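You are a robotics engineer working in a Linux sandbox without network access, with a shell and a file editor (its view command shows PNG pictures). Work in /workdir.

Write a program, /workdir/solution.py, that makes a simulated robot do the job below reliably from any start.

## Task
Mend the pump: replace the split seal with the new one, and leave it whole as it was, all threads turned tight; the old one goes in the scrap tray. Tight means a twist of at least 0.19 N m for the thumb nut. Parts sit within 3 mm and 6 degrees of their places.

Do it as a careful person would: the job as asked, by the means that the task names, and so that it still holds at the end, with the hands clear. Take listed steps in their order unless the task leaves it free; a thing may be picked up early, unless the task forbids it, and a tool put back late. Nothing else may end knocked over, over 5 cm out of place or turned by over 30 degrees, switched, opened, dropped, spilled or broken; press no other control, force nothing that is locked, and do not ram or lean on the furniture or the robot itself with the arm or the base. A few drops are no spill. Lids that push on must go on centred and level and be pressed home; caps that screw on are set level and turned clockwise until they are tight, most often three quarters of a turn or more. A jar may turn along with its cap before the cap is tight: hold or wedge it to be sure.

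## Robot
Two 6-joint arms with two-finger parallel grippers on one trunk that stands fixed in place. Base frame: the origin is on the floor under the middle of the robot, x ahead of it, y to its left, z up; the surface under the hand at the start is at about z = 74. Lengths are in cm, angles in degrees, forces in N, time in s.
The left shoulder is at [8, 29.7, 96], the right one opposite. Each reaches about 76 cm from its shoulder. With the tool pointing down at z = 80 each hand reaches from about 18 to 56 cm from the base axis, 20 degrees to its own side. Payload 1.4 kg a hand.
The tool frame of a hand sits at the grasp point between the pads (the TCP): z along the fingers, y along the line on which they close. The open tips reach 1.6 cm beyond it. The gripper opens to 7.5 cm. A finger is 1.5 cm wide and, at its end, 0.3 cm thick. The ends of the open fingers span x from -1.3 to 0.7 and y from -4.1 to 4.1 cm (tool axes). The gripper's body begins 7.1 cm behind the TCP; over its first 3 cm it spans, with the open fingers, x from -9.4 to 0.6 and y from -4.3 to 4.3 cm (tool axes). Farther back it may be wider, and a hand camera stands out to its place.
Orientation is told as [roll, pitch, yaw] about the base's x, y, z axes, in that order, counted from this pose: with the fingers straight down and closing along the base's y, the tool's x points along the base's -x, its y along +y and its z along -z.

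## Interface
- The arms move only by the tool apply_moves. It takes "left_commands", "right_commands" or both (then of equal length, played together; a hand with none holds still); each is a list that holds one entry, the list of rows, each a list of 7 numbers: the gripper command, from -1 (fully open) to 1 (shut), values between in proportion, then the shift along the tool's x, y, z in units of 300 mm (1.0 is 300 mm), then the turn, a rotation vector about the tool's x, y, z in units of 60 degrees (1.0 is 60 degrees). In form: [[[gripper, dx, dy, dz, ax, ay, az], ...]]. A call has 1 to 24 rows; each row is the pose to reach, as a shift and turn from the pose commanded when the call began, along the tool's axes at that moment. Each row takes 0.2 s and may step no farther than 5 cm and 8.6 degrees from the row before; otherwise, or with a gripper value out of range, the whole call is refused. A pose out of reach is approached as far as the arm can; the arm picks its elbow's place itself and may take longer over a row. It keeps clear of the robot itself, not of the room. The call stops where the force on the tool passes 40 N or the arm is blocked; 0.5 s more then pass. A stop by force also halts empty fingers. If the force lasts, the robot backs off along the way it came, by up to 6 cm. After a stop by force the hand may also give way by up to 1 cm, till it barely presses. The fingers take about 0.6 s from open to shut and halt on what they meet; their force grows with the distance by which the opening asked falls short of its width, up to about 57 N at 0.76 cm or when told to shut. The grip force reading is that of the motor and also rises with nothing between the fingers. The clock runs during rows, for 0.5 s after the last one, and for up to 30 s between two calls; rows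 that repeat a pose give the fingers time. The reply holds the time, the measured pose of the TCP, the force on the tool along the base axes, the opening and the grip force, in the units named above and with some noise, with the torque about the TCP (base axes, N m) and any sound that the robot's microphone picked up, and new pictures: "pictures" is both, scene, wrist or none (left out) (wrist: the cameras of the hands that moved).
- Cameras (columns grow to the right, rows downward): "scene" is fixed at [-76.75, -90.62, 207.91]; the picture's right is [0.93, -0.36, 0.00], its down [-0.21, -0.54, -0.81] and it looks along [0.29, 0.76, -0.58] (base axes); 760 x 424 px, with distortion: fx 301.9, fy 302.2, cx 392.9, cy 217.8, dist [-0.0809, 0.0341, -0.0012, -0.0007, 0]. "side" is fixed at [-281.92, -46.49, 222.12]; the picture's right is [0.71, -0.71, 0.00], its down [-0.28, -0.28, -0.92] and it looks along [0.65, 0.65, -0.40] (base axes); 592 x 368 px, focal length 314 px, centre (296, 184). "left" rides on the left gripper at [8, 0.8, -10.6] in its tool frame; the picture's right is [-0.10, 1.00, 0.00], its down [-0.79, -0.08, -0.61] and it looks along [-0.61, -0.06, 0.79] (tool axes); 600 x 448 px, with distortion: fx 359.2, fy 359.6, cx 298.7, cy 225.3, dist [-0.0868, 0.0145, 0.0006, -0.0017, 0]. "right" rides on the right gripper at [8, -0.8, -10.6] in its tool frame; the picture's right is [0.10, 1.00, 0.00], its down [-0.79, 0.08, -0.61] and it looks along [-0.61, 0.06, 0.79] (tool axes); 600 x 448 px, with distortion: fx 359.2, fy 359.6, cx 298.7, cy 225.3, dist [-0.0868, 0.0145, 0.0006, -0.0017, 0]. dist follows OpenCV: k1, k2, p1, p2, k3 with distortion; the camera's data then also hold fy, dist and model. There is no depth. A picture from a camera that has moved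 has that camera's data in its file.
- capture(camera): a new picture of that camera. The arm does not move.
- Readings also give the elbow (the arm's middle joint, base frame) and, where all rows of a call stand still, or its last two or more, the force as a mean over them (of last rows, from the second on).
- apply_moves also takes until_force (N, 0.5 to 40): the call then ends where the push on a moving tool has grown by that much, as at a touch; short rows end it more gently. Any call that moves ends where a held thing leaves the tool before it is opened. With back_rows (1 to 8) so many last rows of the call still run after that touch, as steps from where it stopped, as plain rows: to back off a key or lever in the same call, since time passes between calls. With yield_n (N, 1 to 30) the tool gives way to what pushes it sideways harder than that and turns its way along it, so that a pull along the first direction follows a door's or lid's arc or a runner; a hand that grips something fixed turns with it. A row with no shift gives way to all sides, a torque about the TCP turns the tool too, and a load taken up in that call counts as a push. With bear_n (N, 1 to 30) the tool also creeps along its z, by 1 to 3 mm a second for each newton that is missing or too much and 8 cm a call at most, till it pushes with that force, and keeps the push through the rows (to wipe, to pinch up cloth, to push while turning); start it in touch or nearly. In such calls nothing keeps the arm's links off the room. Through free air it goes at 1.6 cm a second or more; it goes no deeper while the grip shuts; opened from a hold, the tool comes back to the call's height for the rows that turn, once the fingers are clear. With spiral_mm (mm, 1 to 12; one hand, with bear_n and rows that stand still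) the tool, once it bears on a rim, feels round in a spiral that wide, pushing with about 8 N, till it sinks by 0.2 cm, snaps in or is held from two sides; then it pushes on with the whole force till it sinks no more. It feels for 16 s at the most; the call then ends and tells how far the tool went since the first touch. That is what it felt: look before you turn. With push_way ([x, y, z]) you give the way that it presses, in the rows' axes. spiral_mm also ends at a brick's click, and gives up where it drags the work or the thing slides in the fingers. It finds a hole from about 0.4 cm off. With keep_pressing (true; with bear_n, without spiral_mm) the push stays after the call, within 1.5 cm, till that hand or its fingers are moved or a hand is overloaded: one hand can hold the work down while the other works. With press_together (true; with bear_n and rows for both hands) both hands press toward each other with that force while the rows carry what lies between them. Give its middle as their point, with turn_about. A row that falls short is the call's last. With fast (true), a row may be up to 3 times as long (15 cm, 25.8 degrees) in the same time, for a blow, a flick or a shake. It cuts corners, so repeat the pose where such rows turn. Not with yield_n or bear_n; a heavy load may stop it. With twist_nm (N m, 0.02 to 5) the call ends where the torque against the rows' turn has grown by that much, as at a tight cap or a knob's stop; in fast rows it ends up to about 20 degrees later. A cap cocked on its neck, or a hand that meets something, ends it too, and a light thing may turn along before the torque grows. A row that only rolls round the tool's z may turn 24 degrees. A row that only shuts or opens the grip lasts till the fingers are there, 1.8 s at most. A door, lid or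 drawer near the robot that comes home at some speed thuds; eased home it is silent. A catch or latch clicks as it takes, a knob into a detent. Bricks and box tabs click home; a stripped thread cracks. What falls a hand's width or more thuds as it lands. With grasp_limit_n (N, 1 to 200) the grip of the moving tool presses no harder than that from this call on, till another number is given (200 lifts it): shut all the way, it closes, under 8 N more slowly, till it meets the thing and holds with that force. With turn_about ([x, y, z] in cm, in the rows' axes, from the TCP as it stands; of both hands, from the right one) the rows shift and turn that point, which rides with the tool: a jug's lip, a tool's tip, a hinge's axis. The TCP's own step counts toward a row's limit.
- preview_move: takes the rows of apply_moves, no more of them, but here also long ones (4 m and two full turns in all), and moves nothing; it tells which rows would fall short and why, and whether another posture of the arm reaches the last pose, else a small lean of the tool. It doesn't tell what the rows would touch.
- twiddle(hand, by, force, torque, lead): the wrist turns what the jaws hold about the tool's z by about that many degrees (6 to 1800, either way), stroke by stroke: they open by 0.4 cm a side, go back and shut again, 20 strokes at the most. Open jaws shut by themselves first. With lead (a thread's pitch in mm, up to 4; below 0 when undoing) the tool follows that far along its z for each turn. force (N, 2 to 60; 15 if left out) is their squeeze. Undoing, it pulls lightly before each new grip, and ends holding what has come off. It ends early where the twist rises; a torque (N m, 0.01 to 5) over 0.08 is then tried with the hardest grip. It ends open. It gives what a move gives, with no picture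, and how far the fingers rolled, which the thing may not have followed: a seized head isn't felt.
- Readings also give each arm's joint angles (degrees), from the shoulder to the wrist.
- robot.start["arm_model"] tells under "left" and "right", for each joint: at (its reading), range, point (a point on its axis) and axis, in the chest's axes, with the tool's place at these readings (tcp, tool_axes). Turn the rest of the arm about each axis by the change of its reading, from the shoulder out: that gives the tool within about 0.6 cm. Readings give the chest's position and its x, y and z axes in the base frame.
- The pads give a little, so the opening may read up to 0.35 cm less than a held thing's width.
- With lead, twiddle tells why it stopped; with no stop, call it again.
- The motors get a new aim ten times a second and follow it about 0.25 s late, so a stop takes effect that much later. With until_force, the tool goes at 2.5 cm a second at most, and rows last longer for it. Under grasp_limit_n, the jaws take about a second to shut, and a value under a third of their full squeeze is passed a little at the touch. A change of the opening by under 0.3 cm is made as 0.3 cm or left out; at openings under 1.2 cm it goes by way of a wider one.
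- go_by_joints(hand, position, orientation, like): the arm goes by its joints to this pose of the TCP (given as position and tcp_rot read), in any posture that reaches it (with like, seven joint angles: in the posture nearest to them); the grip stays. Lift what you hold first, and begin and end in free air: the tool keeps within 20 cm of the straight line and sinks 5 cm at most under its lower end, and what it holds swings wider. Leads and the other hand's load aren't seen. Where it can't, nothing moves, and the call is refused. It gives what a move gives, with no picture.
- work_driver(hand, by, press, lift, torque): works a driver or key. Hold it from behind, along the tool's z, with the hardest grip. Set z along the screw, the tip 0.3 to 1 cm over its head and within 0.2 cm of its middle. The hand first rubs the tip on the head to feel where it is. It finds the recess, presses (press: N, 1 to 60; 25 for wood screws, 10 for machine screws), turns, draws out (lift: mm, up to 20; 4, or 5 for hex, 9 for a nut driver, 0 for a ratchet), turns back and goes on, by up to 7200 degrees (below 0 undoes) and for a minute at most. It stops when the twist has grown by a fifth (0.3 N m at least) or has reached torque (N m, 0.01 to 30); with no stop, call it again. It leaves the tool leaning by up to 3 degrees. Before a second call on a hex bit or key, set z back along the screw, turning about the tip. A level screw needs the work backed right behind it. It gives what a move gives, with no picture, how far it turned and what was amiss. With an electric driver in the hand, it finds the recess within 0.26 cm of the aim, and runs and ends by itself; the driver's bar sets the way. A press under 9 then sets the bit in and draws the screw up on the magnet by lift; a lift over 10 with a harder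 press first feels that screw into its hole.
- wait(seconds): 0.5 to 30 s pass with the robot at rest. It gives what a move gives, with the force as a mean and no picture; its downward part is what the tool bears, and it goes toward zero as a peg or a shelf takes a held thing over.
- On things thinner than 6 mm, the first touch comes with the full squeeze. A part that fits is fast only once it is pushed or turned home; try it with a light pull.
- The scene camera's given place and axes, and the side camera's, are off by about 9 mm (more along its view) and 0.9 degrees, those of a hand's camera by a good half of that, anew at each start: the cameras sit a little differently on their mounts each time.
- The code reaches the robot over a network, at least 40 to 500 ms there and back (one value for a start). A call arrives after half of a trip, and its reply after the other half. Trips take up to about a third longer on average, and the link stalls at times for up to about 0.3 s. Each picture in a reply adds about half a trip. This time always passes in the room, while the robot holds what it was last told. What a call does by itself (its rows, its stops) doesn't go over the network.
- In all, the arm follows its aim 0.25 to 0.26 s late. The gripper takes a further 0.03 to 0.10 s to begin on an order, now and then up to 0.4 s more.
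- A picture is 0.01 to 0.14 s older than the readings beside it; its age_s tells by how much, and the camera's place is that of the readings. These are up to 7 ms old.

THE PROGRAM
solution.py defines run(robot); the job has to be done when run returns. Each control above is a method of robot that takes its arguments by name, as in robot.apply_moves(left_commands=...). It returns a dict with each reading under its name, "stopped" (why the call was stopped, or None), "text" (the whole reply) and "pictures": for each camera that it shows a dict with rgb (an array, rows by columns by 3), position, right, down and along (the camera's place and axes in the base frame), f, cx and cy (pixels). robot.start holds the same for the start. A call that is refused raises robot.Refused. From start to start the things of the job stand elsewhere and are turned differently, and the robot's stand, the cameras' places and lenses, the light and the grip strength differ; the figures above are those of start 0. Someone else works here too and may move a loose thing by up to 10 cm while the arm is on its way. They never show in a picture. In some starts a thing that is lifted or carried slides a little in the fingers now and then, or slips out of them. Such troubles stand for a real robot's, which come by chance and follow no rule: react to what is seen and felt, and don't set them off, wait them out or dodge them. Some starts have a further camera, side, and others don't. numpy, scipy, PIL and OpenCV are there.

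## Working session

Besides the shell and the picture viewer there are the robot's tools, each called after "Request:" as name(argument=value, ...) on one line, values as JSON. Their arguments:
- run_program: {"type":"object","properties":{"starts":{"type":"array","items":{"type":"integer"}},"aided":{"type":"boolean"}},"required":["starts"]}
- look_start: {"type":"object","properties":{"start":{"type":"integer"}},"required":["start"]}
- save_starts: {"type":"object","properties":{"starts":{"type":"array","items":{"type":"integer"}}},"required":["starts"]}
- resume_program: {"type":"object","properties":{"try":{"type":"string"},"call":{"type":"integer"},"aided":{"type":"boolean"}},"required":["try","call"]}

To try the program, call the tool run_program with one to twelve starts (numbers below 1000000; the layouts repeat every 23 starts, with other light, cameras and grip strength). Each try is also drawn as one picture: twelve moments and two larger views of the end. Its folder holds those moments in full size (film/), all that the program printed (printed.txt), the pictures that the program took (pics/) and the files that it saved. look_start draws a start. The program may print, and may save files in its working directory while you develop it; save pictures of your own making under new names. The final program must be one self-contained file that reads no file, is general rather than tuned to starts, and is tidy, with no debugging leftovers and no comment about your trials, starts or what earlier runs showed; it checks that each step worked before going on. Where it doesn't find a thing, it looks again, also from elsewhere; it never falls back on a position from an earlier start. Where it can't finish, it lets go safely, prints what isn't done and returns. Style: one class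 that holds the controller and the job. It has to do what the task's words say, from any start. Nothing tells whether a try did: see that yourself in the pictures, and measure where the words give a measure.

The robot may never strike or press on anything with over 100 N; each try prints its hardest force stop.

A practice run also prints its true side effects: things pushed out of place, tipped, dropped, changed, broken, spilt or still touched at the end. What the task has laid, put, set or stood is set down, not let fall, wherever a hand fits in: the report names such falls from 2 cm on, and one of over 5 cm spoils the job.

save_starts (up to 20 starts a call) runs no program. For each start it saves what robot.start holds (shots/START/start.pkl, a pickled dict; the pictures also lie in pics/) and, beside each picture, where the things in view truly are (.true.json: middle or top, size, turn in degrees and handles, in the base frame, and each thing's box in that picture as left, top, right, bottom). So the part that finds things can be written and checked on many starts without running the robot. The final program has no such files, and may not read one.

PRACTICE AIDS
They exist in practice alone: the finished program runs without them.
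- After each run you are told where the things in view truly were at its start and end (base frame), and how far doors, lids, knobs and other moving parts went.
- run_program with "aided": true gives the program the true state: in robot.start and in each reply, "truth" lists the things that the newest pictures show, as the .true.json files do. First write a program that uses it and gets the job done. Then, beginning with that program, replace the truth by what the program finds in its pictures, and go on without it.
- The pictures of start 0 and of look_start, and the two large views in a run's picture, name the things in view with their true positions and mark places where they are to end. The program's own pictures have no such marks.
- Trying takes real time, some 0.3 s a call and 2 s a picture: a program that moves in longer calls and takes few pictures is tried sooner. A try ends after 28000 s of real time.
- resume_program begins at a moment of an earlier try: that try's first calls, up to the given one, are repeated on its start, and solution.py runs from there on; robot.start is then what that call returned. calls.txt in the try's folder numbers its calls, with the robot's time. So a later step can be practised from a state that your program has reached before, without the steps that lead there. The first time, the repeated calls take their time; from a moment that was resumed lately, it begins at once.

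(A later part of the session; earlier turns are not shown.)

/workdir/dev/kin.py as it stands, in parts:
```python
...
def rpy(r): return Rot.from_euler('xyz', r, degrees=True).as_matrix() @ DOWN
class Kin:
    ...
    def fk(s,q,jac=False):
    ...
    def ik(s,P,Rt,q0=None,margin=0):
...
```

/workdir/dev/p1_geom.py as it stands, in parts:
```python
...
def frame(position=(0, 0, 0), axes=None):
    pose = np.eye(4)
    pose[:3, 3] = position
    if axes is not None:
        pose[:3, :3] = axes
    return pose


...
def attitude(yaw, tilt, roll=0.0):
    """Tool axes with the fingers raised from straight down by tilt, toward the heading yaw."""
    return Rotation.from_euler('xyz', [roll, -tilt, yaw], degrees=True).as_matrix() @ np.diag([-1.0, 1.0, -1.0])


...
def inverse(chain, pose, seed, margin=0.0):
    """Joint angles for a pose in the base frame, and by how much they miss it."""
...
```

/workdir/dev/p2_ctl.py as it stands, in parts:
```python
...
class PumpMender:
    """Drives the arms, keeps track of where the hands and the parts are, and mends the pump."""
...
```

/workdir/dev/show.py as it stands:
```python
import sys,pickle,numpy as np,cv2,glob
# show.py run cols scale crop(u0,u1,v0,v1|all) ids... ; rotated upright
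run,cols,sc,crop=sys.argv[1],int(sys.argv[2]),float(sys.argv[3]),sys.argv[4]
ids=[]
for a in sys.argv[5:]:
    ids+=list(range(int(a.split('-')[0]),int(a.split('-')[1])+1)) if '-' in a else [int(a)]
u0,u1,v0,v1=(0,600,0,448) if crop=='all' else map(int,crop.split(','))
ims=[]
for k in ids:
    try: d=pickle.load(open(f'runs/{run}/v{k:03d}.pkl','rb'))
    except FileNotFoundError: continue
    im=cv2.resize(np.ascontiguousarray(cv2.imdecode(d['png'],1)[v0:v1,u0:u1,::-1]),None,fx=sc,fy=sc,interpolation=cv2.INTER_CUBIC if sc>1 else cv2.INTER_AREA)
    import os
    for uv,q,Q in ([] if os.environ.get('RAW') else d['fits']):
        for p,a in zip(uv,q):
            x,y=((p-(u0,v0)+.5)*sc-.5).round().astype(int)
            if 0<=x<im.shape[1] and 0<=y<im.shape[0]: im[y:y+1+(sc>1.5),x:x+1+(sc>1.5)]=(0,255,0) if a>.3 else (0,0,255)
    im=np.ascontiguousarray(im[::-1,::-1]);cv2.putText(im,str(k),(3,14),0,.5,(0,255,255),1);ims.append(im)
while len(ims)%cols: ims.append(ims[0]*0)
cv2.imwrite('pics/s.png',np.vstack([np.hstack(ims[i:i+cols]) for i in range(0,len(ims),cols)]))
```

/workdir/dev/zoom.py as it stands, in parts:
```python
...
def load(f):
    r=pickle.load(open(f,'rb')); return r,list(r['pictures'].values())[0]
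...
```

```bash
cd /workdir; ls runs runs/006_start0; cat runs/006_start0/printed.txt | cut -c1-260; cat runs/006_start0/calls.txt | cut -c1-200; python3 dev/show.py 006_start0 3 0.7 all 1-8
```

```text
runs:
002_start0
003_start0
004_start0
005_start0
005_start7
006_start0

runs/006_start0:
calls.txt
film
film.png
pics
printed.txt
solution.py
state_nut.txt
v001.pkl
v002.pkl
v003.pkl
v004.pkl
v005.pkl
v006.pkl
v007.pkl
/workdir/runs/006_start0 True
  v1 reg True q 0.57 n 1218 step [ 0.41 -0.47 -0.61  1.05  1.05  0.3 ] sd [0.22 0.24 0.13 0.23 0.47 0.57]
[49.68 14.6  74.8 ] -0.7471030208501774
moved [-7.25  0.08 17.93] yaw -0.3 tilt 20.1 roll 0.1 w 5.01 0.0 F [-6.0, 2.2, -0.9] T [0.05, 0.01, 0.06] sl [-0.22  0.62 -1.51 -0.6  -0.52 -0.36]
  v2 reg True q 0.61 n 1070 step [ 0.23 -0.68  0.34 -0.3   0.51  0.04] sd [0.07 0.06 0.04 0.14 0.23 0.28]
seen  [-6.98 -0.58 18.32] yaw -0.1 tilt 19.5 roll -0.2 w 5.01 0.0 F [-6.0, 2.2, -0.9] T [0.05, 0.01, 0.06] sl [-0.22  0.62 -1.51 -0.6  -0.52 -0.36]
moved [-2.87  4.47 17.11] yaw 0.2 tilt 10.3 roll -0.2 w 5.01 0.1 F [-7.3, 0.9, -1.0] T [0.05, -0.14, 0.06] sl [-0.22  0.62 -0.56  0.6  -0.52 -0.36]
  v3 reg True q 0.61 n 1128 step [ 0.14 -0.1   0.21 -0.12  0.23  0.21] sd [0.04 0.03 0.04 0.13 0.14 0.18]
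seen  [-2.67  4.4  17.3 ] yaw 0.3 tilt 10.0 roll -0.3 w 5.01 0.1 F [-7.3, 0.9, -1.0] T [0.05, -0.14, 0.06] sl [-0.22  0.62 -0.56  0.6  -0.52 -0.36]
moved [-0.16  4.56 16.92] yaw -0.2 tilt -0.2 roll 0.4 w 5.01 0.1 F [-9.5, 1.7, -2.2] T [0.04, -0.13, 0.06] sl [-0.22  0.62 -1.22  0.6  -0.52 -0.36]
  v4 reg True q 0.55 n 1098 step [ 0.14 -0.08  0.04 -0.13 -0.07  0.07] sd [0.03 0.02 0.04 0.12 0.12 0.16]
seen  [ 0.02  4.49 16.98] yaw -0.1 tilt -0.1 roll 0.2 w 5.01 0.1 F [-9.5, 1.7, -2.2] T [0.04, -0.13, 0.06] sl [-0.22  0.62 -1.22  0.6  -0.52 -0.36]
again [-0.2   4.51 16.45] yaw 0.1 tilt -0.8 roll -0.0 w 5.01 0.1 F [7.7, -1.0, 1.3] T [0.02, 0.04, 0.0] sl [-0.19 -0.62 -0.59 -0.6  -0.52 -0.28]
again [-0.22  4.54 17.12] yaw 0.1 tilt -0.5 roll 0.1 w 5.01 0.2 F [5.0, -1.4, 0.7] T [-0.02, 0.0, 0.0] sl [ 0.06 -0.62 -0.56 -0.01  0.52 -0.41]
again [-0.19  4.52 17.04] yaw -0.2 tilt -0.5 roll 0.2 w 5.01 0.0 F [-7.6, 1.1, -2.8] T [-0.04, -0.03, 0.04] sl [ 0.06 -0.09 -0.07 -1.17  0.46 -0.23]
again [-0.32  4.65 16.36] yaw 0.3 tilt -1.1 roll 0.2 w 5.01 0.0 F [6.5, -1.3, 0.9] T [0.05, 0.06, -0.06] sl [-0.08 -0.7  -0.98 -0.6  -0.01  0.36]
  v5 reg True q 0.55 n 1090 step [-0.13 -0.   -0.06 -0.11  0.22 -0.14] sd [0.03 0.02 0.04 0.11 0.11 0.15]
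at nut [-0.32  4.66 14.17] yaw 0.2 tilt -0.9 roll 0.2 w 5.01 0.5 F [-5.8, 0.4, -0.6] T [-0.05, 0.05, -0.01] sl [-0.22  1.   -1.56 -0.73  0.52  0.24]
  v6 reg True q 0.57 n 1092 step [ 0.05 -0.08  0.06 -0.22  0.05 -0.03] sd [0.02 0.02 0.03 0.1  0.1  0.14]
at nut [-0.26  4.63 14.25] yaw 0.1 tilt -1.0 roll -0.0 w 5.01 0.5 F [-5.8, 0.4, -0.6] T [-0.05, 0.05, -0.01] sl [-0.22  1.   -1.56 -0.73  0.52  0.24]
== checkpoint nut call 19 t 18.2
   [call 20 stopped: the grip shut on nothing]
   [call 20] fingers rolled: -9.0 | strokes: 1 | stopped: the grip shut on nothing
tw [ 2.21  6.3  12.73] yaw 42.2 tilt 6.4 roll -1.0 w 0.0 32.7 F [-1.2, 0.4, -0.6] T [0.0, 0.0, 0.01] sl [-0.22  1.   -1.56 -0.73  0.52  0.24]
     truth thumb nut [48.9, 20.5, 88.2] yaw -90.0 tilt 0
  v7 reg True q 0.47 n 388 step [ 0.19  0.08 -0.03 -0.53  0.64  0.01] sd [0.02 0.01 0.03 0.1  0.16 0.21]
1 2.0 s apply_moves
2 2.1 s capture
3 7.1 s apply_moves
4 7.2 s capture
5 8.8 s apply_moves
6 8.9 s capture
7 10.2 s apply_moves
8 10.2 s capture
9 11.3 s apply_moves
10 12.2 s apply_moves
11 13.0 s apply_moves
12 13.8 s apply_moves
13 13.9 s capture
14 15.0 s apply_moves
15 15.8 s apply_moves
16 16.7 s apply_moves
17 17.4 s apply_moves
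18 18.2 s apply_moves
19 18.3 s capture
20 65.5 s twiddle
21 65.6 s capture
22 65.7 s capture
```

View /workdir/pics/s.png

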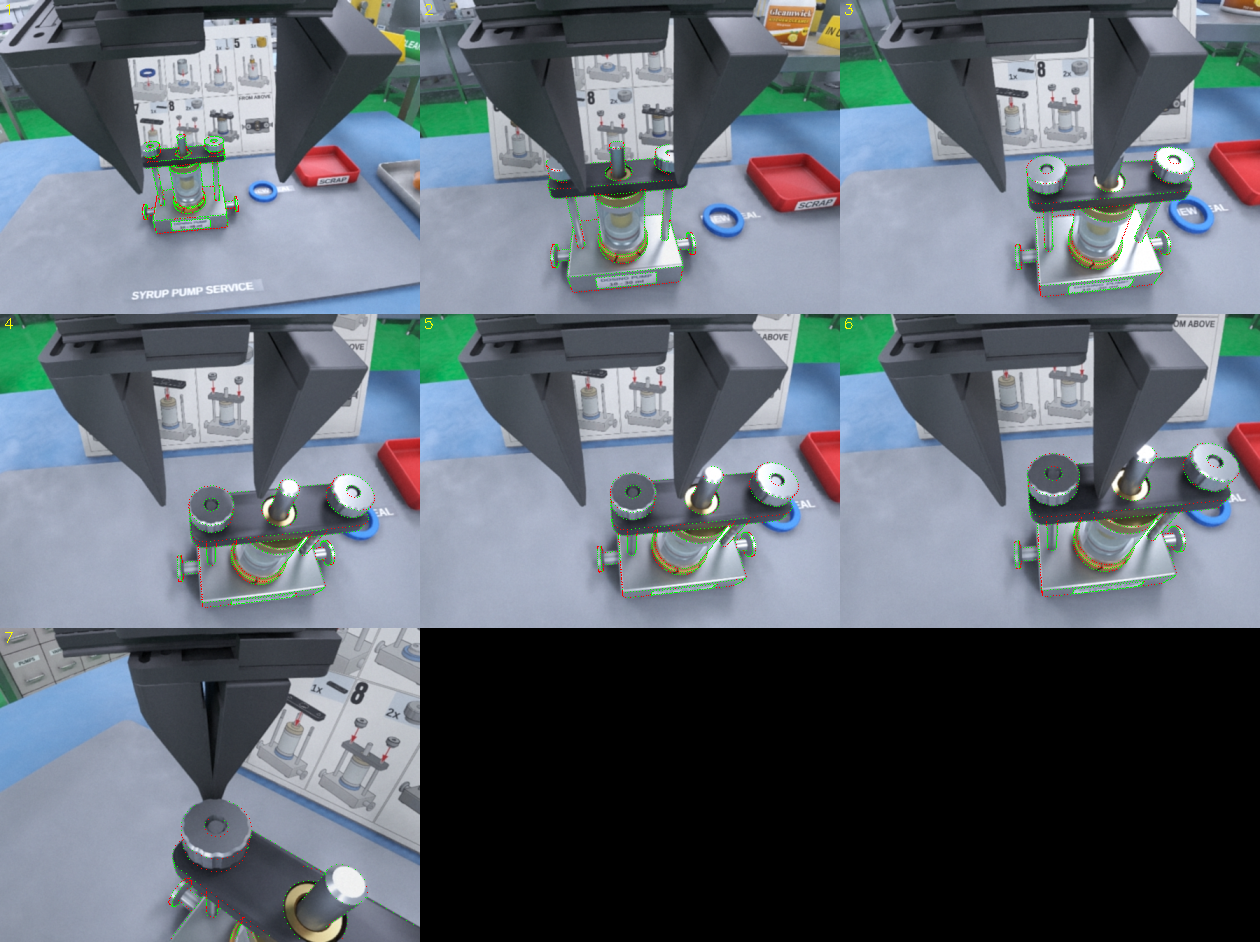

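```bash
cd /workdir; cat dev/kin.py; python3 -c "
import pickle,json
s=pickle.load(open('shots/0/start.pkl','rb'))
print(s.keys()); print(json.dumps(s['arm_model'],indent=None))
"; cat shots/0/pics/*left*.true.json 2>/dev/null | head -c 3000; ls shots/0 shots/0/*
```

```text
import numpy as np, pickle
from scipy.spatial.transform import Rotation as Rot
from scipy.optimize import least_squares
DOWN = np.diag([-1.0, 1.0, -1.0])
def rpy(r): return Rot.from_euler('xyz', r, degrees=True).as_matrix() @ DOWN
class Kin:
    def __init__(s, start, h):
        m=start['arm_model'][h]; k=[0,1,3,4,5,6]
        s.at=np.array(m['at'])[k]; s.rng=np.array(m['range'])[k]; s.pt=np.array(m['point'])[k]+start['chest position']
        s.ax=np.array(m['axis'])[k]; s.ax/=np.linalg.norm(s.ax,axis=1)[:,None]
        s.tcp=np.array(m['tcp'])+start['chest position']; s.R0=np.array(m['tool_axes']).T
        s.R0=Rot.from_matrix(s.R0).as_matrix()
    def fk(s,q,jac=False):
        R=np.eye(3);t=np.zeros(3);A=[];P=[]
        for i in range(6):
            A.append(R@s.ax[i]);P.append(R@s.pt[i]+t)
            Ri=Rot.from_rotvec(s.ax[i]*np.radians(q[i]-s.at[i])).as_matrix()
            t=t+R@(s.pt[i]-Ri@s.pt[i]);R=R@Ri
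        p=R@s.tcp+t
        if jac: return p,R@s.R0,np.array([np.r_[np.cross(a,p-c),a] for a,c in zip(A,P)]).T
        return p,R@s.R0
    def ik(s,P,Rt,q0=None,margin=0):
        q=np.array(s.at if q0 is None else q0,float)
        lo,hi=s.rng[:,0]+margin,s.rng[:,1]-margin
        q=np.clip(q,lo,hi)
        for it in range(60):
            p,R,J=s.fk(q,True)
            e=np.r_[P-p,Rot.from_matrix(Rt@R.T).as_rotvec()*10]
            if np.abs(e).max()<1e-3: break
            J=J*np.r_[1,1,1,10,10,10][:,None]
            dq=np.degrees(np.linalg.solve(J.T@J+0.5*np.eye(6),J.T@e))
            q=np.clip(q+dq*min(1,15/np.abs(dq).max()),lo,hi)
        return q,np.linalg.norm(e)
dict_keys(['stopped', 'text', 'time_s', 'left_position', 'left_tcp_rot', 'left_contact_force', 'left_wrist_torque', 'left_gripper_width', 'left_gripper_force', 'left_joint angles', 'left_elbow', 'right_position', 'right_tcp_rot', 'right_contact_force', 'right_wrist_torque', 'right_gripper_width', 'right_gripper_force', 'right_joint angles', 'right_elbow', 'chest position', 'chest axes', 'pictures', 'arm_model'])
{"left": {"at": [9.46, 4.86, 0.01, 89.34, 84.94, 89.87, 9.45], "range": [[-148.0, 173.0], [-88.0, 118.0], [0.0, 0.0], [2.0, 175.0], [-88.0, 88.0], [2.0, 178.0], [-118.0, 118.0]], "point": [[6.0, 30.0, -4.09], [7.97, 29.67, 0.0], [7.97, 29.67, 0.0], [10.18, 29.3, 26.31], [34.71, 25.21, 30.5], [38.72, 24.55, 23.15], [34.87, 25.18, 19.57]], "axis": [[0.0, 0.0, -1.0], [0.1644, 0.9864, 0.0], [0.0, 0.0, 0.0], [0.1644, 0.9864, 0.0], [0.1644, 0.9864, 0.0], [0.9863, -0.1644, 0.015], [-0.0144, 0.0047, 0.9999]], "slides": [false, false, false, false, false, false, false], "tcp": [30.66, 25.12, 6.4], "tool_axes": [[-0.9999, 0.0002, -0.0144], [0.0003, 1.0, -0.0047], [0.0144, -0.0047, -0.9999]]}, "right": {"at":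 [0.27, 26.58, 0.0, 93.25, 58.75, 90.67, -0.4], "range": [[-148.0, 173.0], [-88.0, 118.0], [0.0, 0.0], [2.0, 175.0], [-88.0, 88.0], [2.0, 178.0], [-118.0, 118.0]], "point": [[6.0, -30.0, -4.09], [8.0, -29.99, 0.0], [8.0, -29.99, 0.0], [19.81, -29.93, 23.61], [44.05, -29.82, 16.63], [48.18, -29.8, 9.33], [44.32, -29.86, 5.7]], "axis": [[0.0, 0.0, 1.0], [-0.0048, 1.0, 0.0], [0.0, 0.0, 0.0], [-0.0048, 1.0, 0.0], [-0.0048, 1.0, 0.0], [-0.9997, -0.0048, -0.0248], [0.0248, -0.0115, -0.9996]], "slides": [false, false, false, false, false, false, false], "tcp": [40.25, -30.06, -7.5], "tool_axes": [[-0.9996, -0.0117, -0.0247], [-0.0114, 0.9999, -0.0118], [0.0248, -0.0115, -0.9996]]}}
{"time_s": 0.0, "things": [{"name": "new seal", "centre": [52.9, 2.8, 75.3], "size": [5.2, 5.2, 1.0], "yaw": 132.0, "tilt": 0, "foot_top_z": [74.8, 75.8], "box": [130, 228, 159, 254]}, {"name": "pump cylinder", "centre": [49.0, 16.0, 82.2], "size": [4.6, 4.6, 6.4], "yaw": -90.0, "tilt": 0, "foot_top_z": [79.0, 85.4], "box": [207, 218, 254, 265]}, {"name": "pump piston", "centre": [49.0, 16.0, 85.0], "size": [3.5, 3.5, 10.4], "yaw": -90.0, "tilt": 0, "foot_top_z": [79.8, 90.2], "box": [211, 227, 248, 310]}, {"name": "stroke spacer", "centre": [49.0, 16.0, 82.2], "size": [2.2, 2.2, 1.6], "yaw": -90.0, "tilt": 0, "foot_top_z": [81.4, 83.0], "box": [220, 240, 241, 255]}, {"name": "guide bush", "centre": [49.0, 16.0, 86.0], "size": [4.6, 4.6, 2.4], "yaw": -90.0, "tilt": 0, "foot_top_z": [84.8, 87.2], "box": [207, 255, 244, 290]}, {"name": "pump yoke", "centre": [49.0, 16.0, 86.9], "size": [11.8, 3.4, 1.0], "yaw": -90.0, "tilt": 0, "foot_top_z": [86.4, 87.4], "box": [206, 263, 282, 297]}, {"name": "thumb nut", "centre": [49.0, 20.5, 88.2], "size": [2.7, 2.7, 1.6], "yaw": -90.0, "tilt": 0, "foot_top_z": [87.4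, 89.0], "box": [251, 276, 279, 304]}, {"name": "split seal", "centre": [49.0, 16.0, 78.5], "size": [5.2, 5.2, 1.0], "yaw": -90.0, "tilt": 0, "foot_top_z": [78.0, 79.0], "box": [213, 212, 257, 243]}, {"name": "scrap tray", "top": [58.0, -10.5, 75.2], "size": [9.6, 8.6], "yaw": -90.0}, {"name": "orange cloth", "centre": [44.4, -32.3, 76.5], "corners": [[44.2, -42.6, 74.9], [53.1, -28.5, 74.7], [38.3, -24.0, 74.5], [33.2, -31.7, 76.9]], "top_z": 80.4, "own_corners": [[53.0, -29.8, 74.5], [51.2, -36.8, 74.5], [47.8, -36.5, 75.0], [38.3, -24.0, 74.5]], "lies_open": 0.26}, {"name": "cloth tray", "centre": [46.0, -32.5, 75.2], "size": [22.0, 21.0, 2.5], "yaw": -90.0, "tilt": 0, "foot_top_z": [74.0, 76.5], "box": [-16, 226, 8, 276]}, {"name": "scrap tray", "centre": [58.0, -10.5, 76.2], "size": [11.0, 10.0, 2.8], "yaw": -90.0, "tilt": 0, "foot_top_z": [74.8, 77.6], "box": [21, 247, 113, 311]}, {"name": "valve block", "centre": [49.0, 16.0, 81.8], "size": [15.6, 7.2, 14.0], "yaw": -90.0, "tilt": 0, "foot_top_z": [74.8, 88.8], "box": [202, 189, 300, 296]}, {"name": "service board", "centre": [49.0, 16.0, 74.4], "size": [68.0, 32.0, 0.8], "yaw": -90.0, "tilt": 0, "foot_top_z": [74.0, 74.8], "box": [-16, 70, 539, 298]}]}shots/0/start.pkl

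shots/0:
pics
start.pkl

shots/0/pics:
000_left.json
000_left.png
000_left.true.json
000_right.json
000_right.png
000_right.true.json
000_scene.json
000_scene.png
000_scene.true.json
000_side.json
000_side.png
000_side.true.json
```

```bash
cd /workdir; cat dev/base.py; cat dev/e3.py; cat dev/an3b.py; ls runs/005_start0 runs/004_start0
```

```text
import numpy as np, cv2, pickle, math
from scipy.spatial.transform import Rotation as Rot
np.set_printoptions(precision=2, suppress=True, linewidth=160)
DOWN = np.diag([-1.0, 1.0, -1.0])

def rpy(r):
    return Rot.from_euler('xyz', r, degrees=True).as_matrix() @ DOWN

class Dev:
    def __init__(self, robot):
        self.robot = robot
        self.last = robot.start
        self.grip = {h: 1 - 2 * self.last[h + '_gripper_width'] / 7.5 for h in ('left', 'right')}
        self.n = 0
    def pose(self, h):
        return np.array(self.last[h + '_position'], float), rpy(self.last[h + '_tcp_rot'])
    def show(self, h, tag=''):
        L = self.last
        print(tag, h, 't', L['time_s'], L[h + '_position'], L[h + '_tcp_rot'], 'F', L[h + '_contact_force'], 'T', L[h + '_wrist_torque'], 'w', L[h + '_gripper_width'], L[h + '_gripper_force'], 'j', L[h + '_joint angles'], L['stopped'])
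    def rel(self, h, d, rv=(0, 0, 0), step=3.0, astep=7.0, hold=0, **kw):
        p, R = self.pose(h)
        d = R.T @ np.asarray(d, float); rv = R.T @ np.asarray(rv, float)
        n = int(max(1, math.ceil(np.linalg.norm(d) / step), math.ceil(np.linalg.norm(rv) / astep)))
        g = float(np.clip(self.grip[h], -1, 1))
        if n > 24 - hold:
            n = 24 - hold
        rows = [[g] + list(d * k / n / 30) + list(rv * k / n / 60) for k in range(1, n + 1)]
        rows += [rows[-1]] * hold
        kw.setdefault('pictures', 'none')
        self.last = self.robot.apply_moves(**{h + '_commands': [rows]}, **kw)
        return self.last
    def goto(self, h, P, Rt, it=1, **kw):
        for _ in range(it):
            p, R = self.pose(h)
            self.rel(h, np.asarray(P) - p, Rot.from_matrix(Rt @ R.T).as_rotvec(degrees=True), **kw)
    def setgrip(self, h, w, **kw):
        self.grip[h] = 1 - 2 * w / 7.5
        return self.rel(h, (0, 0, 0), **kw)
    def snap(self, cam, tag):
        r = self.robot.capture(camera=cam)
        r = {**self.last, **r}
        self.n += 1
        pickle.dump(r, open(f'snap_{self.n:03d}_{tag}.pkl', 'wb'))
        return r['pictures'][cam]
def ori(yaw, tilt):
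    return rpy([0, -tilt, yaw])
def run(robot):
    d = Dev(robot); h = 'left'
    p, R = d.pose(h); cmd = [p, R]; log = []
    def to(P, Rt, hold=0, step=3., tag=''):
        dd = cmd[1].T @ (np.array(P) - cmd[0]); rv = Rot.from_matrix(cmd[1].T @ Rt).as_rotvec(degrees=True)
        n = int(max(1, math.ceil(np.linalg.norm(dd) / step), math.ceil(np.linalg.norm(rv) / 7)))
        rows = [[-1] + list(dd * k / n / 30) + list(rv * k / n / 60) for k in range(1, n + 1)]
        d.last = robot.apply_moves(left_commands=[rows + [rows[-1]] * hold], pictures='none')
        cmd[:] = np.array(P, float), Rt
        log.append((tag, cmd[0], cmd[1], {k: v for k, v in d.last.items() if k.startswith('left') or k == 'time_s'}))
    P0 = np.array([38, 22, 92.]); R0 = ori(-10, 22)
    to(P0, R0, tag='go')
    for k in range(4): to(P0, R0, tag='still')
    for ax in range(3):
        for s in list(np.arange(.15, 1.3, .15)) + list(np.arange(1.05, -1.3, -.15)) + list(np.arange(-1.05, .01, .15)):
            to(P0 + np.eye(3)[ax] * s, R0, tag=f'ax{ax}')
    rs = np.random.RandomState(0)
    for k in range(40):
        to(P0 + rs.uniform(-4, 4, 3), ori(-10 + rs.uniform(-25, 25), 22 + rs.uniform(-6, 6)), tag='rnd', hold=(k % 2) * 2)
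    for k in range(3): to(cmd[0], cmd[1], tag='still', hold=8)
    pickle.dump((robot.start['arm_model'], robot.start['chest position'], log), open('log.pkl', 'wb'))
import sys; sys.path.insert(0,'dev')
from kin import *
np.set_printoptions(precision=2,suppress=True,linewidth=200)
for f in sys.argv[1:]:
    am,ch,log=pickle.load(open(f,'rb'))
    K=Kin({'arm_model':am,'chest position':np.array(ch)},'left')
    S=[];Q=[];tags=[]
    for i,(tag,P,R,r) in enumerate(log):
        q0=np.array(r['left_joint angles'])[[0,1,3,4,5,6]]
        qm,e1=K.ik(np.array(r['left_position']),rpy(r['left_tcp_rot']),q0)
        qc,e=K.ik(P,R,q0);S.append(qc-qm);Q.append(qm);tags.append(tag)
    S=np.array(S);Q=np.array(Q);tags=np.array(tags);dQ=np.diff(Q,axis=0,prepend=Q[:1])
    for name,sel,th in(('rnd',tags=='rnd',1.),('small',np.char.startswith(tags,'ax'),.1)):
        o=[]
        for j in range(6):
            m=sel&(abs(dQ[:,j])>th);A=np.c_[np.sign(dQ[m,j]),np.ones(m.sum())]
            x=np.linalg.lstsq(A,S[m,j],rcond=None)[0];o.append([*x,np.std(A@x-S[m,j])])
        print(f,name);print(np.array(o).T)
runs/004_start0:
calls.txt
film
film.png
pics
printed.txt
snap_001_w7.5.pkl
snap_002_w6.pkl
snap_003_w4.5.pkl
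snap_004_w3.pkl
snap_005_w1.5.pkl
snap_006_w0.pkl
snap_007_w7.5.pkl
snap_008_g1.pkl
snap_009_g2.pkl
snap_010_g3.pkl
snap_011_g4.pkl
snap_012_g5.pkl
snap_013_v.pkl
snap_014_v.pkl
snap_015_v.pkl
snap_016_v.pkl
snap_017_v.pkl
snap_018_v.pkl
snap_019_v.pkl
snap_020_v.pkl
snap_021_v.pkl
snap_022_v.pkl
snap_023_v.pkl
snap_024_v.pkl
snap_025_v.pkl
snap_026_v.pkl
snap_027_v.pkl
snap_028_v.pkl
snap_029_v.pkl
snap_030_v.pkl
solution.py

runs/005_start0:
calls.txt
film
film.png
log.pkl
pics
printed.txt
solution.py
```

```bash
cd /workdir; cat > dev/an4.py <<'E'
import sys; sys.path.insert(0,'dev')
from kin import *
np.set_printoptions(precision=2,suppress=True,linewidth=220)
for f in sys.argv[1:2]:
    am,ch,log=pickle.load(open(f,'rb'))
    K=Kin({'arm_model':am,'chest position':np.array(ch)},'left')
    S=[];Q=[];tags=[];TAU=[];C=[]
    for i,(tag,P,R,r) in enumerate(log):
        q0=np.array(r['left_joint angles'])[[0,1,3,4,5,6]]
        qm,e1=K.ik(np.array(r['left_position']),rpy(r['left_tcp_rot']),q0)
        qc,e=K.ik(P,R,q0);S.append(qc-qm);Q.append(qm);tags.append(tag);C.append(qc)
        J=K.fk(qm,True)[2]; J=J*np.r_[.01,.01,.01,1,1,1][:,None]
        TAU.append(J.T@np.r_[r['left_contact_force'],r['left_wrist_torque']])
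    S=np.array(S);Q=np.array(Q);TAU=np.array(TAU);C=np.array(C)
    for j in range(6):
        A=np.c_[S[:,j],np.ones(len(S))];x=np.linalg.lstsq(A,TAU[:,j],rcond=None)[0]
        print(j,'tau = %.3f*slack + %.3f'%tuple(x),'res',np.std(A@x-TAU[:,j]).round(3),'-> deg',(np.std(A@x-TAU[:,j])/x[0]).round(3))
    for i in list(range(0,40))+list(range(72,106,1)):
        print(i,tags[i],'dC',C[i]-C[i-1],'dQ',Q[i]-Q[i-1],'S',S[i])
E
python3 dev/an4.py runs/005_start0/log.pkl
```

```text
0 tau = -0.452*slack + -0.073 res 0.173 -> deg -0.383
1 tau = 0.287*slack + 0.066 res 0.336 -> deg 1.17
2 tau = -1.483*slack + -0.225 res 0.541 -> deg -0.365
3 tau = 0.468*slack + 0.130 res 0.552 -> deg 1.179
4 tau = 0.037*slack + -0.005 res 0.094 -> deg 2.513
5 tau = -0.102*slack + -0.007 res 0.045 -> deg -0.443
0 go dC [-2.51 -3.29 -0.82  2.69  7.09 18.29] dQ [-3.   -2.38 -1.65  4.01  6.02 18.24] S [ 0.18 -0.22 -0.   -0.36  0.26 -0.22]
1 still dC [0. 0. 0. 0. 0. 0.] dQ [-0.01 -0.02  0.02 -0.01 -0.1  -0.01] S [ 0.19 -0.2  -0.02 -0.35  0.36 -0.21]
2 still dC [0. 0. 0. 0. 0. 0.] dQ [ 0.   -0.02  0.02 -0.    0.    0.  ] S [ 0.19 -0.18 -0.05 -0.35  0.36 -0.22]
3 still dC [0. 0. 0. 0. 0. 0.] dQ [0. 0. 0. 0. 0. 0.] S [ 0.19 -0.18 -0.05 -0.35  0.36 -0.22]
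4 still dC [0. 0. 0. 0. 0. 0.] dQ [ 0.    0.01  0.02 -0.02  0.    0.  ] S [ 0.19 -0.19 -0.06 -0.33  0.36 -0.22]
5 ax0 dC [-0.07  0.31 -0.33  0.02 -0.03 -0.06] dQ [-0.01  0.02  0.   -0.02  0.06 -0.1 ] S [ 0.13  0.11 -0.4  -0.29  0.28 -0.18]
6 ax0 dC [-0.07  0.3  -0.33  0.02 -0.03 -0.06] dQ [-0.02  0.01 -0.02 -0.   -0.01 -0.02] S [ 0.08  0.4  -0.71 -0.27  0.26 -0.21]
7 ax0 dC [-0.07  0.32 -0.34  0.03 -0.03 -0.07] dQ [ 0.03  0.07 -0.1  -0.07  0.02  0.02] S [-0.01  0.65 -0.96 -0.18  0.22 -0.3 ]
8 ax0 dC [-0.07  0.31 -0.34  0.03 -0.02 -0.06] dQ [-0.09  0.23 -0.27  0.04 -0.03 -0.08] S [ 0.01  0.73 -1.02 -0.19  0.23 -0.28]
9 ax0 dC [-0.07  0.31 -0.34  0.03 -0.02 -0.06] dQ [ 0.02  0.42 -0.53  0.01 -0.02 -0.08] S [-0.07  0.61 -0.83 -0.17  0.23 -0.26]
10 ax0 dC [-0.07  0.31 -0.34  0.03 -0.02 -0.06] dQ [-0.13  0.1  -0.07 -0.13 -0.04 -0.12] S [-0.01  0.82 -1.1  -0.01  0.24 -0.2 ]
11 ax0 dC [-0.06  0.31 -0.34  0.03 -0.02 -0.06] dQ [ 0.1   0.5  -0.72  0.03  0.15  0.08] S [-0.17  0.63 -0.72 -0.    0.07 -0.34]
12 ax0 dC [-0.06  0.31 -0.34  0.03 -0.02 -0.06] dQ [-0.02  0.34 -0.57  0.03 -0.03 -0.12] S [-0.21  0.6  -0.5   0.    0.08 -0.28]
13 ax0 dC [ 0.06 -0.31  0.35 -0.04  0.02  0.06] dQ [-0.03 -0.   -0.05  0.05  0.02  0.06] S [-0.11  0.29 -0.1  -0.08  0.08 -0.28]
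14 ax0 dC [ 0.07 -0.31  0.34 -0.03  0.02  0.06] dQ [ 0.09 -0.02  0.    0.02 -0.   -0.01] S [-0.13  0.    0.23 -0.13  0.11 -0.21]
15 ax0 dC [ 0.07 -0.31  0.34 -0.03  0.02  0.06] dQ [ 0.08 -0.1   0.23 -0.13 -0.01 -0.02] S [-0.14 -0.21  0.34 -0.03  0.14 -0.13]
16 ax0 dC [ 0.07 -0.31  0.34 -0.03  0.03  0.06] dQ [ 0.05  0.03  0.29  0.18 -0.02  0.06] S [-0.13 -0.55  0.4  -0.23  0.18 -0.13]
17 ax0 dC [ 0.07 -0.31  0.34 -0.03  0.02  0.06] dQ [-0.04 -0.05  0.42 -0.07 -0.03 -0.03] S [-0.02 -0.81  0.32 -0.19  0.24 -0.04]
18 ax0 dC [ 0.07 -0.31  0.34 -0.02  0.03  0.06] dQ [ 0.03 -0.37  0.38 -0.11  0.02  0.02] S [ 0.02 -0.75  0.28 -0.11  0.25  0.  ]
19 ax0 dC [ 0.07 -0.31  0.33 -0.02  0.03  0.06] dQ [ 0.03 -0.19  0.04  0.14 -0.03 -0.07] S [ 0.06 -0.87  0.57 -0.28  0.3   0.13]
20 ax0 dC [ 0.07 -0.31  0.33 -0.02  0.03  0.06] dQ [ 0.   -0.26  0.38 -0.02 -0.01  0.  ] S [ 0.13 -0.93  0.52 -0.27  0.33  0.19]
21 ax0 dC [ 0.07 -0.31  0.33 -0.02  0.03  0.06] dQ [ 0.27 -0.5   0.61 -0.    0.15  0.16] S [-0.08 -0.74  0.24 -0.29  0.2   0.09]
22 ax0 dC [ 0.07 -0.31  0.33 -0.02  0.03  0.06] dQ [-0.01 -0.34  0.25  0.09 -0.   -0.01] S [ 0.   -0.71  0.32 -0.4   0.23  0.17]
23 ax0 dC [ 0.07 -0.31  0.33 -0.01  0.03  0.07] dQ [-0.05 -0.29  0.43 -0.04 -0.02 -0.04] S [ 0.12 -0.73  0.21 -0.37  0.28  0.27]
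24 ax0 dC [ 0.07 -0.31  0.33 -0.01  0.03  0.07] dQ [ 0.23 -0.46  0.39 -0.03  0.06  0.12] S [-0.04 -0.57  0.15 -0.36  0.25  0.22]
25 ax0 dC [ 0.07 -0.31  0.32 -0.01  0.03  0.07] dQ [ 0.03 -0.25  0.04  0.01  0.03  0.02] S [-0.   -0.64  0.43 -0.38  0.25  0.26]
26 ax0 dC [ 0.07 -0.31  0.32 -0.01  0.03  0.07] dQ [ 0.14 -0.35  0.48 -0.04  0.05  0.14] S [-0.07 -0.6   0.27 -0.35  0.23  0.19]
27 ax0 dC [ 0.07 -0.31  0.32 -0.01  0.03  0.07] dQ [ 0.01 -0.33  0.34  0.08 -0.    0.02] S [-0.02 -0.59  0.25 -0.44  0.26  0.24]
28 ax0 dC [ 0.07 -0.31  0.32 -0.01  0.03  0.07] dQ [ 0.3  -0.08  0.06  0.03  0.17  0.19] S [-0.25 -0.82  0.51 -0.48  0.12  0.12]
29 ax0 dC [-0.07  0.31 -0.32  0.01 -0.03 -0.07] dQ [-0.07 -0.01  0.03 -0.03 -0.13 -0.07] S [-0.25 -0.51  0.16 -0.44  0.22  0.12]
30 ax0 dC [-0.07  0.31 -0.32  0.01 -0.03 -0.07] dQ [ 0.04  0.03 -0.01 -0.01  0.15  0.13] S [-0.36 -0.22 -0.15 -0.42  0.04 -0.08]
31 ax0 dC [-0.07  0.31 -0.32  0.01 -0.03 -0.07] dQ [-0.13 -0.01  0.01 -0.01 -0.15 -0.12] S [-0.3   0.1  -0.49 -0.4   0.16 -0.02]
32 ax0 dC [-0.07  0.31 -0.32  0.01 -0.03 -0.07] dQ [-0.21  0.1  -0.06 -0.05 -0.04 -0.11] S [-0.16  0.31 -0.75 -0.34  0.17  0.02]
33 ax0 dC [-0.07  0.31 -0.33  0.01 -0.03 -0.07] dQ [ 0.09 -0.07 -0.28 -0.05  0.06  0.07] S [-0.32  0.69 -0.8  -0.28  0.09 -0.12]
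34 ax0 dC [-0.07  0.31 -0.33  0.01 -0.03 -0.07] dQ [-0.07  0.32 -0.38  0.06  0.01  0.03] S [-0.31  0.68 -0.75 -0.32  0.05 -0.21]
35 ax0 dC [-0.07  0.31 -0.33  0.02 -0.03 -0.06] dQ [-0.05  0.24 -0.28 -0.06 -0.01 -0.05] S [-0.33  0.74 -0.8  -0.25  0.04 -0.22]
36 ax0 dC [-0.07  0.31 -0.33  0.02 -0.03 -0.06] dQ [-0.    0.27 -0.11  0.04 -0.02  0.01] S [-0.4   0.79 -1.02 -0.27  0.03 -0.29]
37 ax1 dC [-0.27 -0.08  0.09 -0.01 -0.1  -0.25] dQ [-0.26  0.15 -0.3  -0.05 -0.04 -0.16] S [-0.41  0.56 -0.63 -0.23 -0.03 -0.39]
38 ax1 dC [-0.27 -0.08  0.08 -0.01 -0.1  -0.25] dQ [-0.26 -0.02  0.02  0.    0.04 -0.15] S [-0.42  0.5  -0.57 -0.25 -0.17 -0.49]
39 ax1 dC [-0.27 -0.08  0.08 -0.01 -0.1  -0.25] dQ [-0.21 -0.02 -0.05  0.07  0.02 -0.2 ] S [-0.47  0.45 -0.44 -0.33 -0.29 -0.54]
72 ax2 dC [ 0.   -0.08 -0.27  0.35  0.    0.  ] dQ [-0.01 -0.06 -0.19  0.25 -0.04 -0.1 ] S [-0.37 -0.17 -0.95  0.88 -0.42 -0.35]
73 ax2 dC [-0.   -0.08 -0.27  0.35 -0.    0.  ] dQ [-0.02  0.03 -0.36  0.33  0.03  0.08] S [-0.35 -0.27 -0.86  0.89 -0.45 -0.43]
74 ax2 dC [ 0.   -0.07 -0.27  0.35  0.    0.  ] dQ [-0.02 -0.02 -0.44  0.47 -0.01 -0.02] S [-0.34 -0.32 -0.69  0.77 -0.45 -0.41]
75 ax2 dC [ 0.   -0.07 -0.27  0.34  0.    0.  ] dQ [-0.02  0.04 -0.23  0.19 -0.01 -0.02] S [-0.32 -0.44 -0.73  0.93 -0.44 -0.39]
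76 ax2 dC [ 0.   -0.07 -0.28  0.34  0.    0.  ] dQ [ 0.01 -0.01 -0.55  0.56  0.    0.01] S [-0.33 -0.5  -0.45  0.71 -0.44 -0.4 ]
77 ax2 dC [-0.    0.07  0.28 -0.34 -0.   -0.  ] dQ [-0.25  0.01 -0.01 -0.01 -0.09 -0.23] S [-0.08 -0.44 -0.17  0.38 -0.35 -0.17]
78 ax2 dC [ 0.    0.07  0.27 -0.34  0.    0.  ] dQ [ 0.04  0.    0.05 -0.04  0.01  0.04] S [-0.12 -0.37  0.06  0.08 -0.36 -0.21]
79 ax2 dC [-0.    0.08  0.27 -0.34 -0.   -0.  ] dQ [-0.05  0.01  0.01 -0.03 -0.05 -0.14] S [-0.07 -0.31  0.32 -0.23 -0.31 -0.07]
80 ax2 dC [ 0.    0.08  0.27 -0.34  0.    0.  ] dQ [ 0.06  0.    0.02 -0.02  0.02  0.05] S [-0.13 -0.23  0.56 -0.55 -0.33 -0.12]
81 ax2 dC [-0.    0.07  0.28 -0.36 -0.01 -0.  ] dQ [ 0.02 -0.01  0.13 -0.02  0.    0.02] S [-0.15 -0.15  0.71 -0.89 -0.34 -0.15]
82 ax2 dC [-0.    0.08  0.27 -0.35 -0.   -0.  ] dQ [ 0.02  0.02  0.62 -0.53  0.    0.03] S [-0.18 -0.08  0.36 -0.7  -0.34 -0.18]
83 ax2 dC [ 0.    0.08  0.26 -0.35  0.    0.  ] dQ [-0.01  0.01  0.24 -0.26 -0.   -0.01] S [-0.17 -0.01  0.38 -0.79 -0.33 -0.17]
84 ax2 dC [-0.    0.08  0.26 -0.35 -0.   -0.  ] dQ [-0.02 -0.1   0.29 -0.29 -0.   -0.02] S [-0.15  0.17  0.35 -0.84 -0.33 -0.15]
85 ax2 dC [-0.    0.09  0.26 -0.35 -0.   -0.  ] dQ [ 0.05  0.06  0.4  -0.56  0.03  0.05] S [-0.2   0.2   0.21 -0.63 -0.36 -0.19]
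86 ax2 dC [ 0.    0.09  0.26 -0.34  0.    0.  ] dQ [-0.   -0.01  0.17 -0.26  0.01 -0.01] S [-0.19  0.29  0.29 -0.71 -0.36 -0.18]
87 ax2 dC [-0.    0.09  0.26 -0.35 -0.   -0.  ] dQ [ 0.06  0.01  0.26 -0.47  0.04  0.05] S [-0.25  0.37  0.3  -0.59 -0.4  -0.23]
88 ax2 dC [ 0.    0.09  0.26 -0.35  0.    0.  ] dQ [-0.06  0.03  0.42 -0.35 -0.03 -0.05] S [-0.19  0.43  0.13 -0.59 -0.37 -0.18]
89 ax2 dC [-0.    0.09  0.25 -0.35 -0.   -0.  ] dQ [ 0.02 -0.05  0.11 -0.26  0.02  0.01] S [-0.21  0.57  0.27 -0.67 -0.39 -0.19]
90 ax2 dC [-0.    0.1   0.25 -0.35 -0.   -0.  ] dQ [-0.02  0.1   0.24 -0.35 -0.01 -0.02] S [-0.19  0.56  0.28 -0.67 -0.38 -0.17]
91 ax2 dC [ 0.    0.1   0.25 -0.35  0.    0.  ] dQ [ 0.06  0.05  0.08 -0.33  0.04  0.05] S [-0.25  0.61  0.45 -0.69 -0.42 -0.22]
92 ax2 dC [-0.    0.1   0.25 -0.35 -0.   -0.  ] dQ [-0.05  0.01  0.49 -0.4  -0.03 -0.05] S [-0.2   0.7   0.21 -0.64 -0.4  -0.18]
93 ax2 dC [-0.   -0.1  -0.25  0.35 -0.   -0.  ] dQ [ 0.04  0.1  -0.03  0.03  0.01  0.04] S [-0.23  0.5  -0.01 -0.32 -0.4  -0.21]
94 ax2 dC [ 0.   -0.1  -0.24  0.34  0.    0.  ] dQ [-0.03 -0.11  0.09 -0.08 -0.   -0.03] S [-0.2   0.51 -0.34  0.1  -0.39 -0.18]
95 ax2 dC [-0.   -0.09 -0.26  0.36 -0.   -0.  ] dQ [-0.   -0.01 -0.03  0.05 -0.   -0.  ] S [-0.2   0.43 -0.57  0.41 -0.4  -0.18]
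96 ax2 dC [ 0.   -0.09 -0.25  0.35  0.   -0.  ] dQ [ 0.    0.06 -0.1   0.15 -0.01  0.  ] S [-0.2   0.28 -0.72  0.61 -0.39 -0.18]
97 ax2 dC [ 0.   -0.09 -0.26  0.35  0.    0.  ] dQ [ 0.01 -0.08 -0.06  0.04  0.01  0.01] S [-0.22  0.27 -0.91  0.91 -0.4  -0.19]
98 ax2 dC [ 0.   -0.09 -0.26  0.35  0.   -0.  ] dQ [ 0.05  0.13 -0.37  0.44  0.    0.05] S [-0.26  0.05 -0.8   0.82 -0.4  -0.24]
99 ax2 dC [ 0.   -0.09 -0.26  0.35  0.    0.  ] dQ [-0.05 -0.05 -0.35  0.3  -0.01 -0.05] S [-0.22  0.01 -0.71  0.87 -0.39 -0.19]
100 ax2 dC [ 0.   -0.09 -0.26  0.35  0.   -0.  ] dQ [-0.08  0.01 -0.22  0.4  -0.04 -0.07] S [-0.14 -0.09 -0.75  0.81 -0.35 -0.13]
101 rnd dC [-3.15  0.36 -2.48  3.02 -0.39 -0.82] dQ [-3.   -0.09 -2.37  2.94 -0.29 -0.63] S [-0.29  0.36 -0.86  0.89 -0.45 -0.32]
102 rnd dC [ 4.61  3.27 -9.26  8.84  8.58 24.2 ] dQ [ 4.33  2.8  -9.05  8.86  7.82 23.62] S [-0.01  0.83 -1.08  0.87  0.32  0.27]
103 rnd dC [-2.62  5.69 -1.21 -1.69 -2.92 -3.88] dQ [-2.21  5.76 -1.49 -0.76 -2.26 -3.09] S [-0.42  0.76 -0.8  -0.06 -0.34 -0.53]
104 rnd dC [ 12.41 -17.01  15.11  -6.09   5.77   3.33] dQ [ 12.05 -15.39  13.79  -5.38   5.04   2.74] S [-0.07 -0.86  0.53 -0.78  0.38  0.07]
105 rnd dC [-16.39  18.83 -15.27   2.86  -8.73 -14.23] dQ [-16.16  17.1  -13.78   0.94  -7.63 -13.68] S [-0.3   0.87 -0.97  1.14 -0.73 -0.47]
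```

```bash
cd /workdir; cat > dev/reach.py <<'E'
import sys,pickle; sys.path.insert(0,'dev')
exec(open('dev/p1_geom.py').read()); exec(open('dev/p2_ctl.py').read())
np.set_printoptions(precision=2,suppress=True,linewidth=200)
class R: start=pickle.load(open('shots/0/start.pkl','rb'))
P=PumpMender(R)
def ok(h,p,yaw,tilt,m=4):
    c=P.arms[h].chain
    q,e=inverse(c,frame(p,attitude(yaw,tilt)),np.array([0,30,90,50,90,0.]),m); return e<.02 and q[2]>20
if __name__=='__main__':
  for tilt in (10,15,20,25,30):
    print('tilt',tilt)
    for px,py in((49,21),(49,16),(49,6),(44,1),(39,6),(39,11),(44,21)):
        o=[]
        for dy in(4.5,-4.5):
          for z in (89,92):
            ys=[y for y in range(-150,151,10) if ok('left',(px,py+dy,z),y,tilt)]
            o.append((ys[0],ys[-1],len(ys)) if ys else None)
        print('  ',px,py,o)
E
python3 dev/reach.py
```

```text
tilt 10
   49 21 [(-120, 100, 23), (-120, 100, 23), (-130, 90, 23), (-130, 90, 23)]
   49 16 [(-120, 100, 23), (-120, 100, 23), (-130, 90, 23), (-120, 70, 20)]
   49 6 [(-130, 90, 23), (-110, 60, 18), None, None]
   44 1 [(-140, 80, 23), (-140, 80, 23), None, None]
   39 6 [(-140, 80, 23), (-140, 80, 23), (-150, 70, 23), (-150, 70, 23)]
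   39 11 [(-130, 90, 23), (-130, 90, 23), (-150, 80, 24), (-150, 80, 24)]
   44 21 [(-120, 100, 23), (-120, 100, 23), (-130, 90, 23), (-130, 90, 23)]
tilt 15
   49 21 [(-110, 100, 22), (-110, 100, 22), (-130, 90, 23), (-120, 80, 21)]
   49 16 [(-120, 100, 23), (-120, 90, 22), (-130, 80, 22), (-110, 60, 18)]
   49 6 [(-130, 80, 22), (-110, 60, 18), (-80, 20, 11), None]
   44 1 [(-140, 80, 23), (-130, 70, 21), (-110, 30, 15), (-80, 0, 9)]
   39 6 [(-140, 80, 23), (-140, 80, 23), (-150, 70, 23), (-150, 70, 23)]
   39 11 [(-130, 80, 22), (-130, 80, 22), (-140, 70, 22), (-140, 70, 22)]
   44 21 [(-120, 100, 23), (-120, 100, 23), (-130, 90, 23), (-130, 90, 23)]
tilt 20
   49 21 [(-110, 100, 22), (-110, 100, 22), (-120, 90, 22), (-110, 80, 20)]
   49 16 [(-120, 90, 22), (-110, 90, 21), (-120, 70, 20), (-110, 60, 18)]
   49 6 [(-120, 70, 20), (-110, 60, 18), (-100, 30, 14), (-80, 20, 11)]
   44 1 [(-140, 70, 22), (-130, 60, 20), (-120, 30, 16), (-100, 20, 13)]
   39 6 [(-140, 80, 23), (-140, 80, 23), (-150, 70, 23), (-140, 60, 21)]
   39 11 [(-130, 80, 22), (-130, 80, 22), (-140, 70, 22), (-140, 70, 22)]
   44 21 [(-110, 100, 22), (-110, 100, 22), (-130, 90, 23), (-130, 90, 23)]
tilt 25
   49 21 [(-110, 100, 22), (-100, 90, 20), (-120, 80, 21), (-110, 70, 19)]
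   49 16 [(-120, 90, 22), (-110, 80, 20), (-120, 70, 20), (-110, 60, 18)]
   49 6 [(-120, 70, 20), (-110, 60, 18), (-100, 40, 15), (-90, 30, 13)]
   44 1 [(-130, 70, 21), (-120, 60, 19), (-120, 30, 16), (-110, 20, 14)]
   39 6 [(-130, 70, 21), (-130, 70, 21), (-140, 60, 21), (-140, 50, 20)]
   39 11 [(-130, 80, 22), (-130, 80, 22), (-140, 70, 22), (-140, 70, 22)]
   44 21 [(-110, 100, 22), (-110, 100, 22), (-120, 80, 21), (-120, 80, 21)]
tilt 30
   49 21 [(-110, 90, 21), (-100, 90, 20), (-110, 80, 20), (-100, 70, 18)]
   49 16 [(-110, 90, 21), (-100, 80, 19), (-110, 70, 19), (-110, 60, 18)]
   49 6 [(-110, 60, 18), (-110, 60, 18), (-110, 40, 16), (-100, 30, 14)]
   44 1 [(-130, 60, 20), (-120, 50, 18), (-120, 40, 17), (-110, 30, 15)]
   39 6 [(-130, 70, 21), (-130, 70, 21), (-140, 60, 21), (-130, 50, 19)]
   39 11 [(-120, 80, 21), (-120, 80, 21), (-140, 60, 21), (-130, 60, 20)]
   44 21 [(-110, 90, 21), (-110, 90, 21), (-120, 80, 21), (-120, 80, 21)]
```

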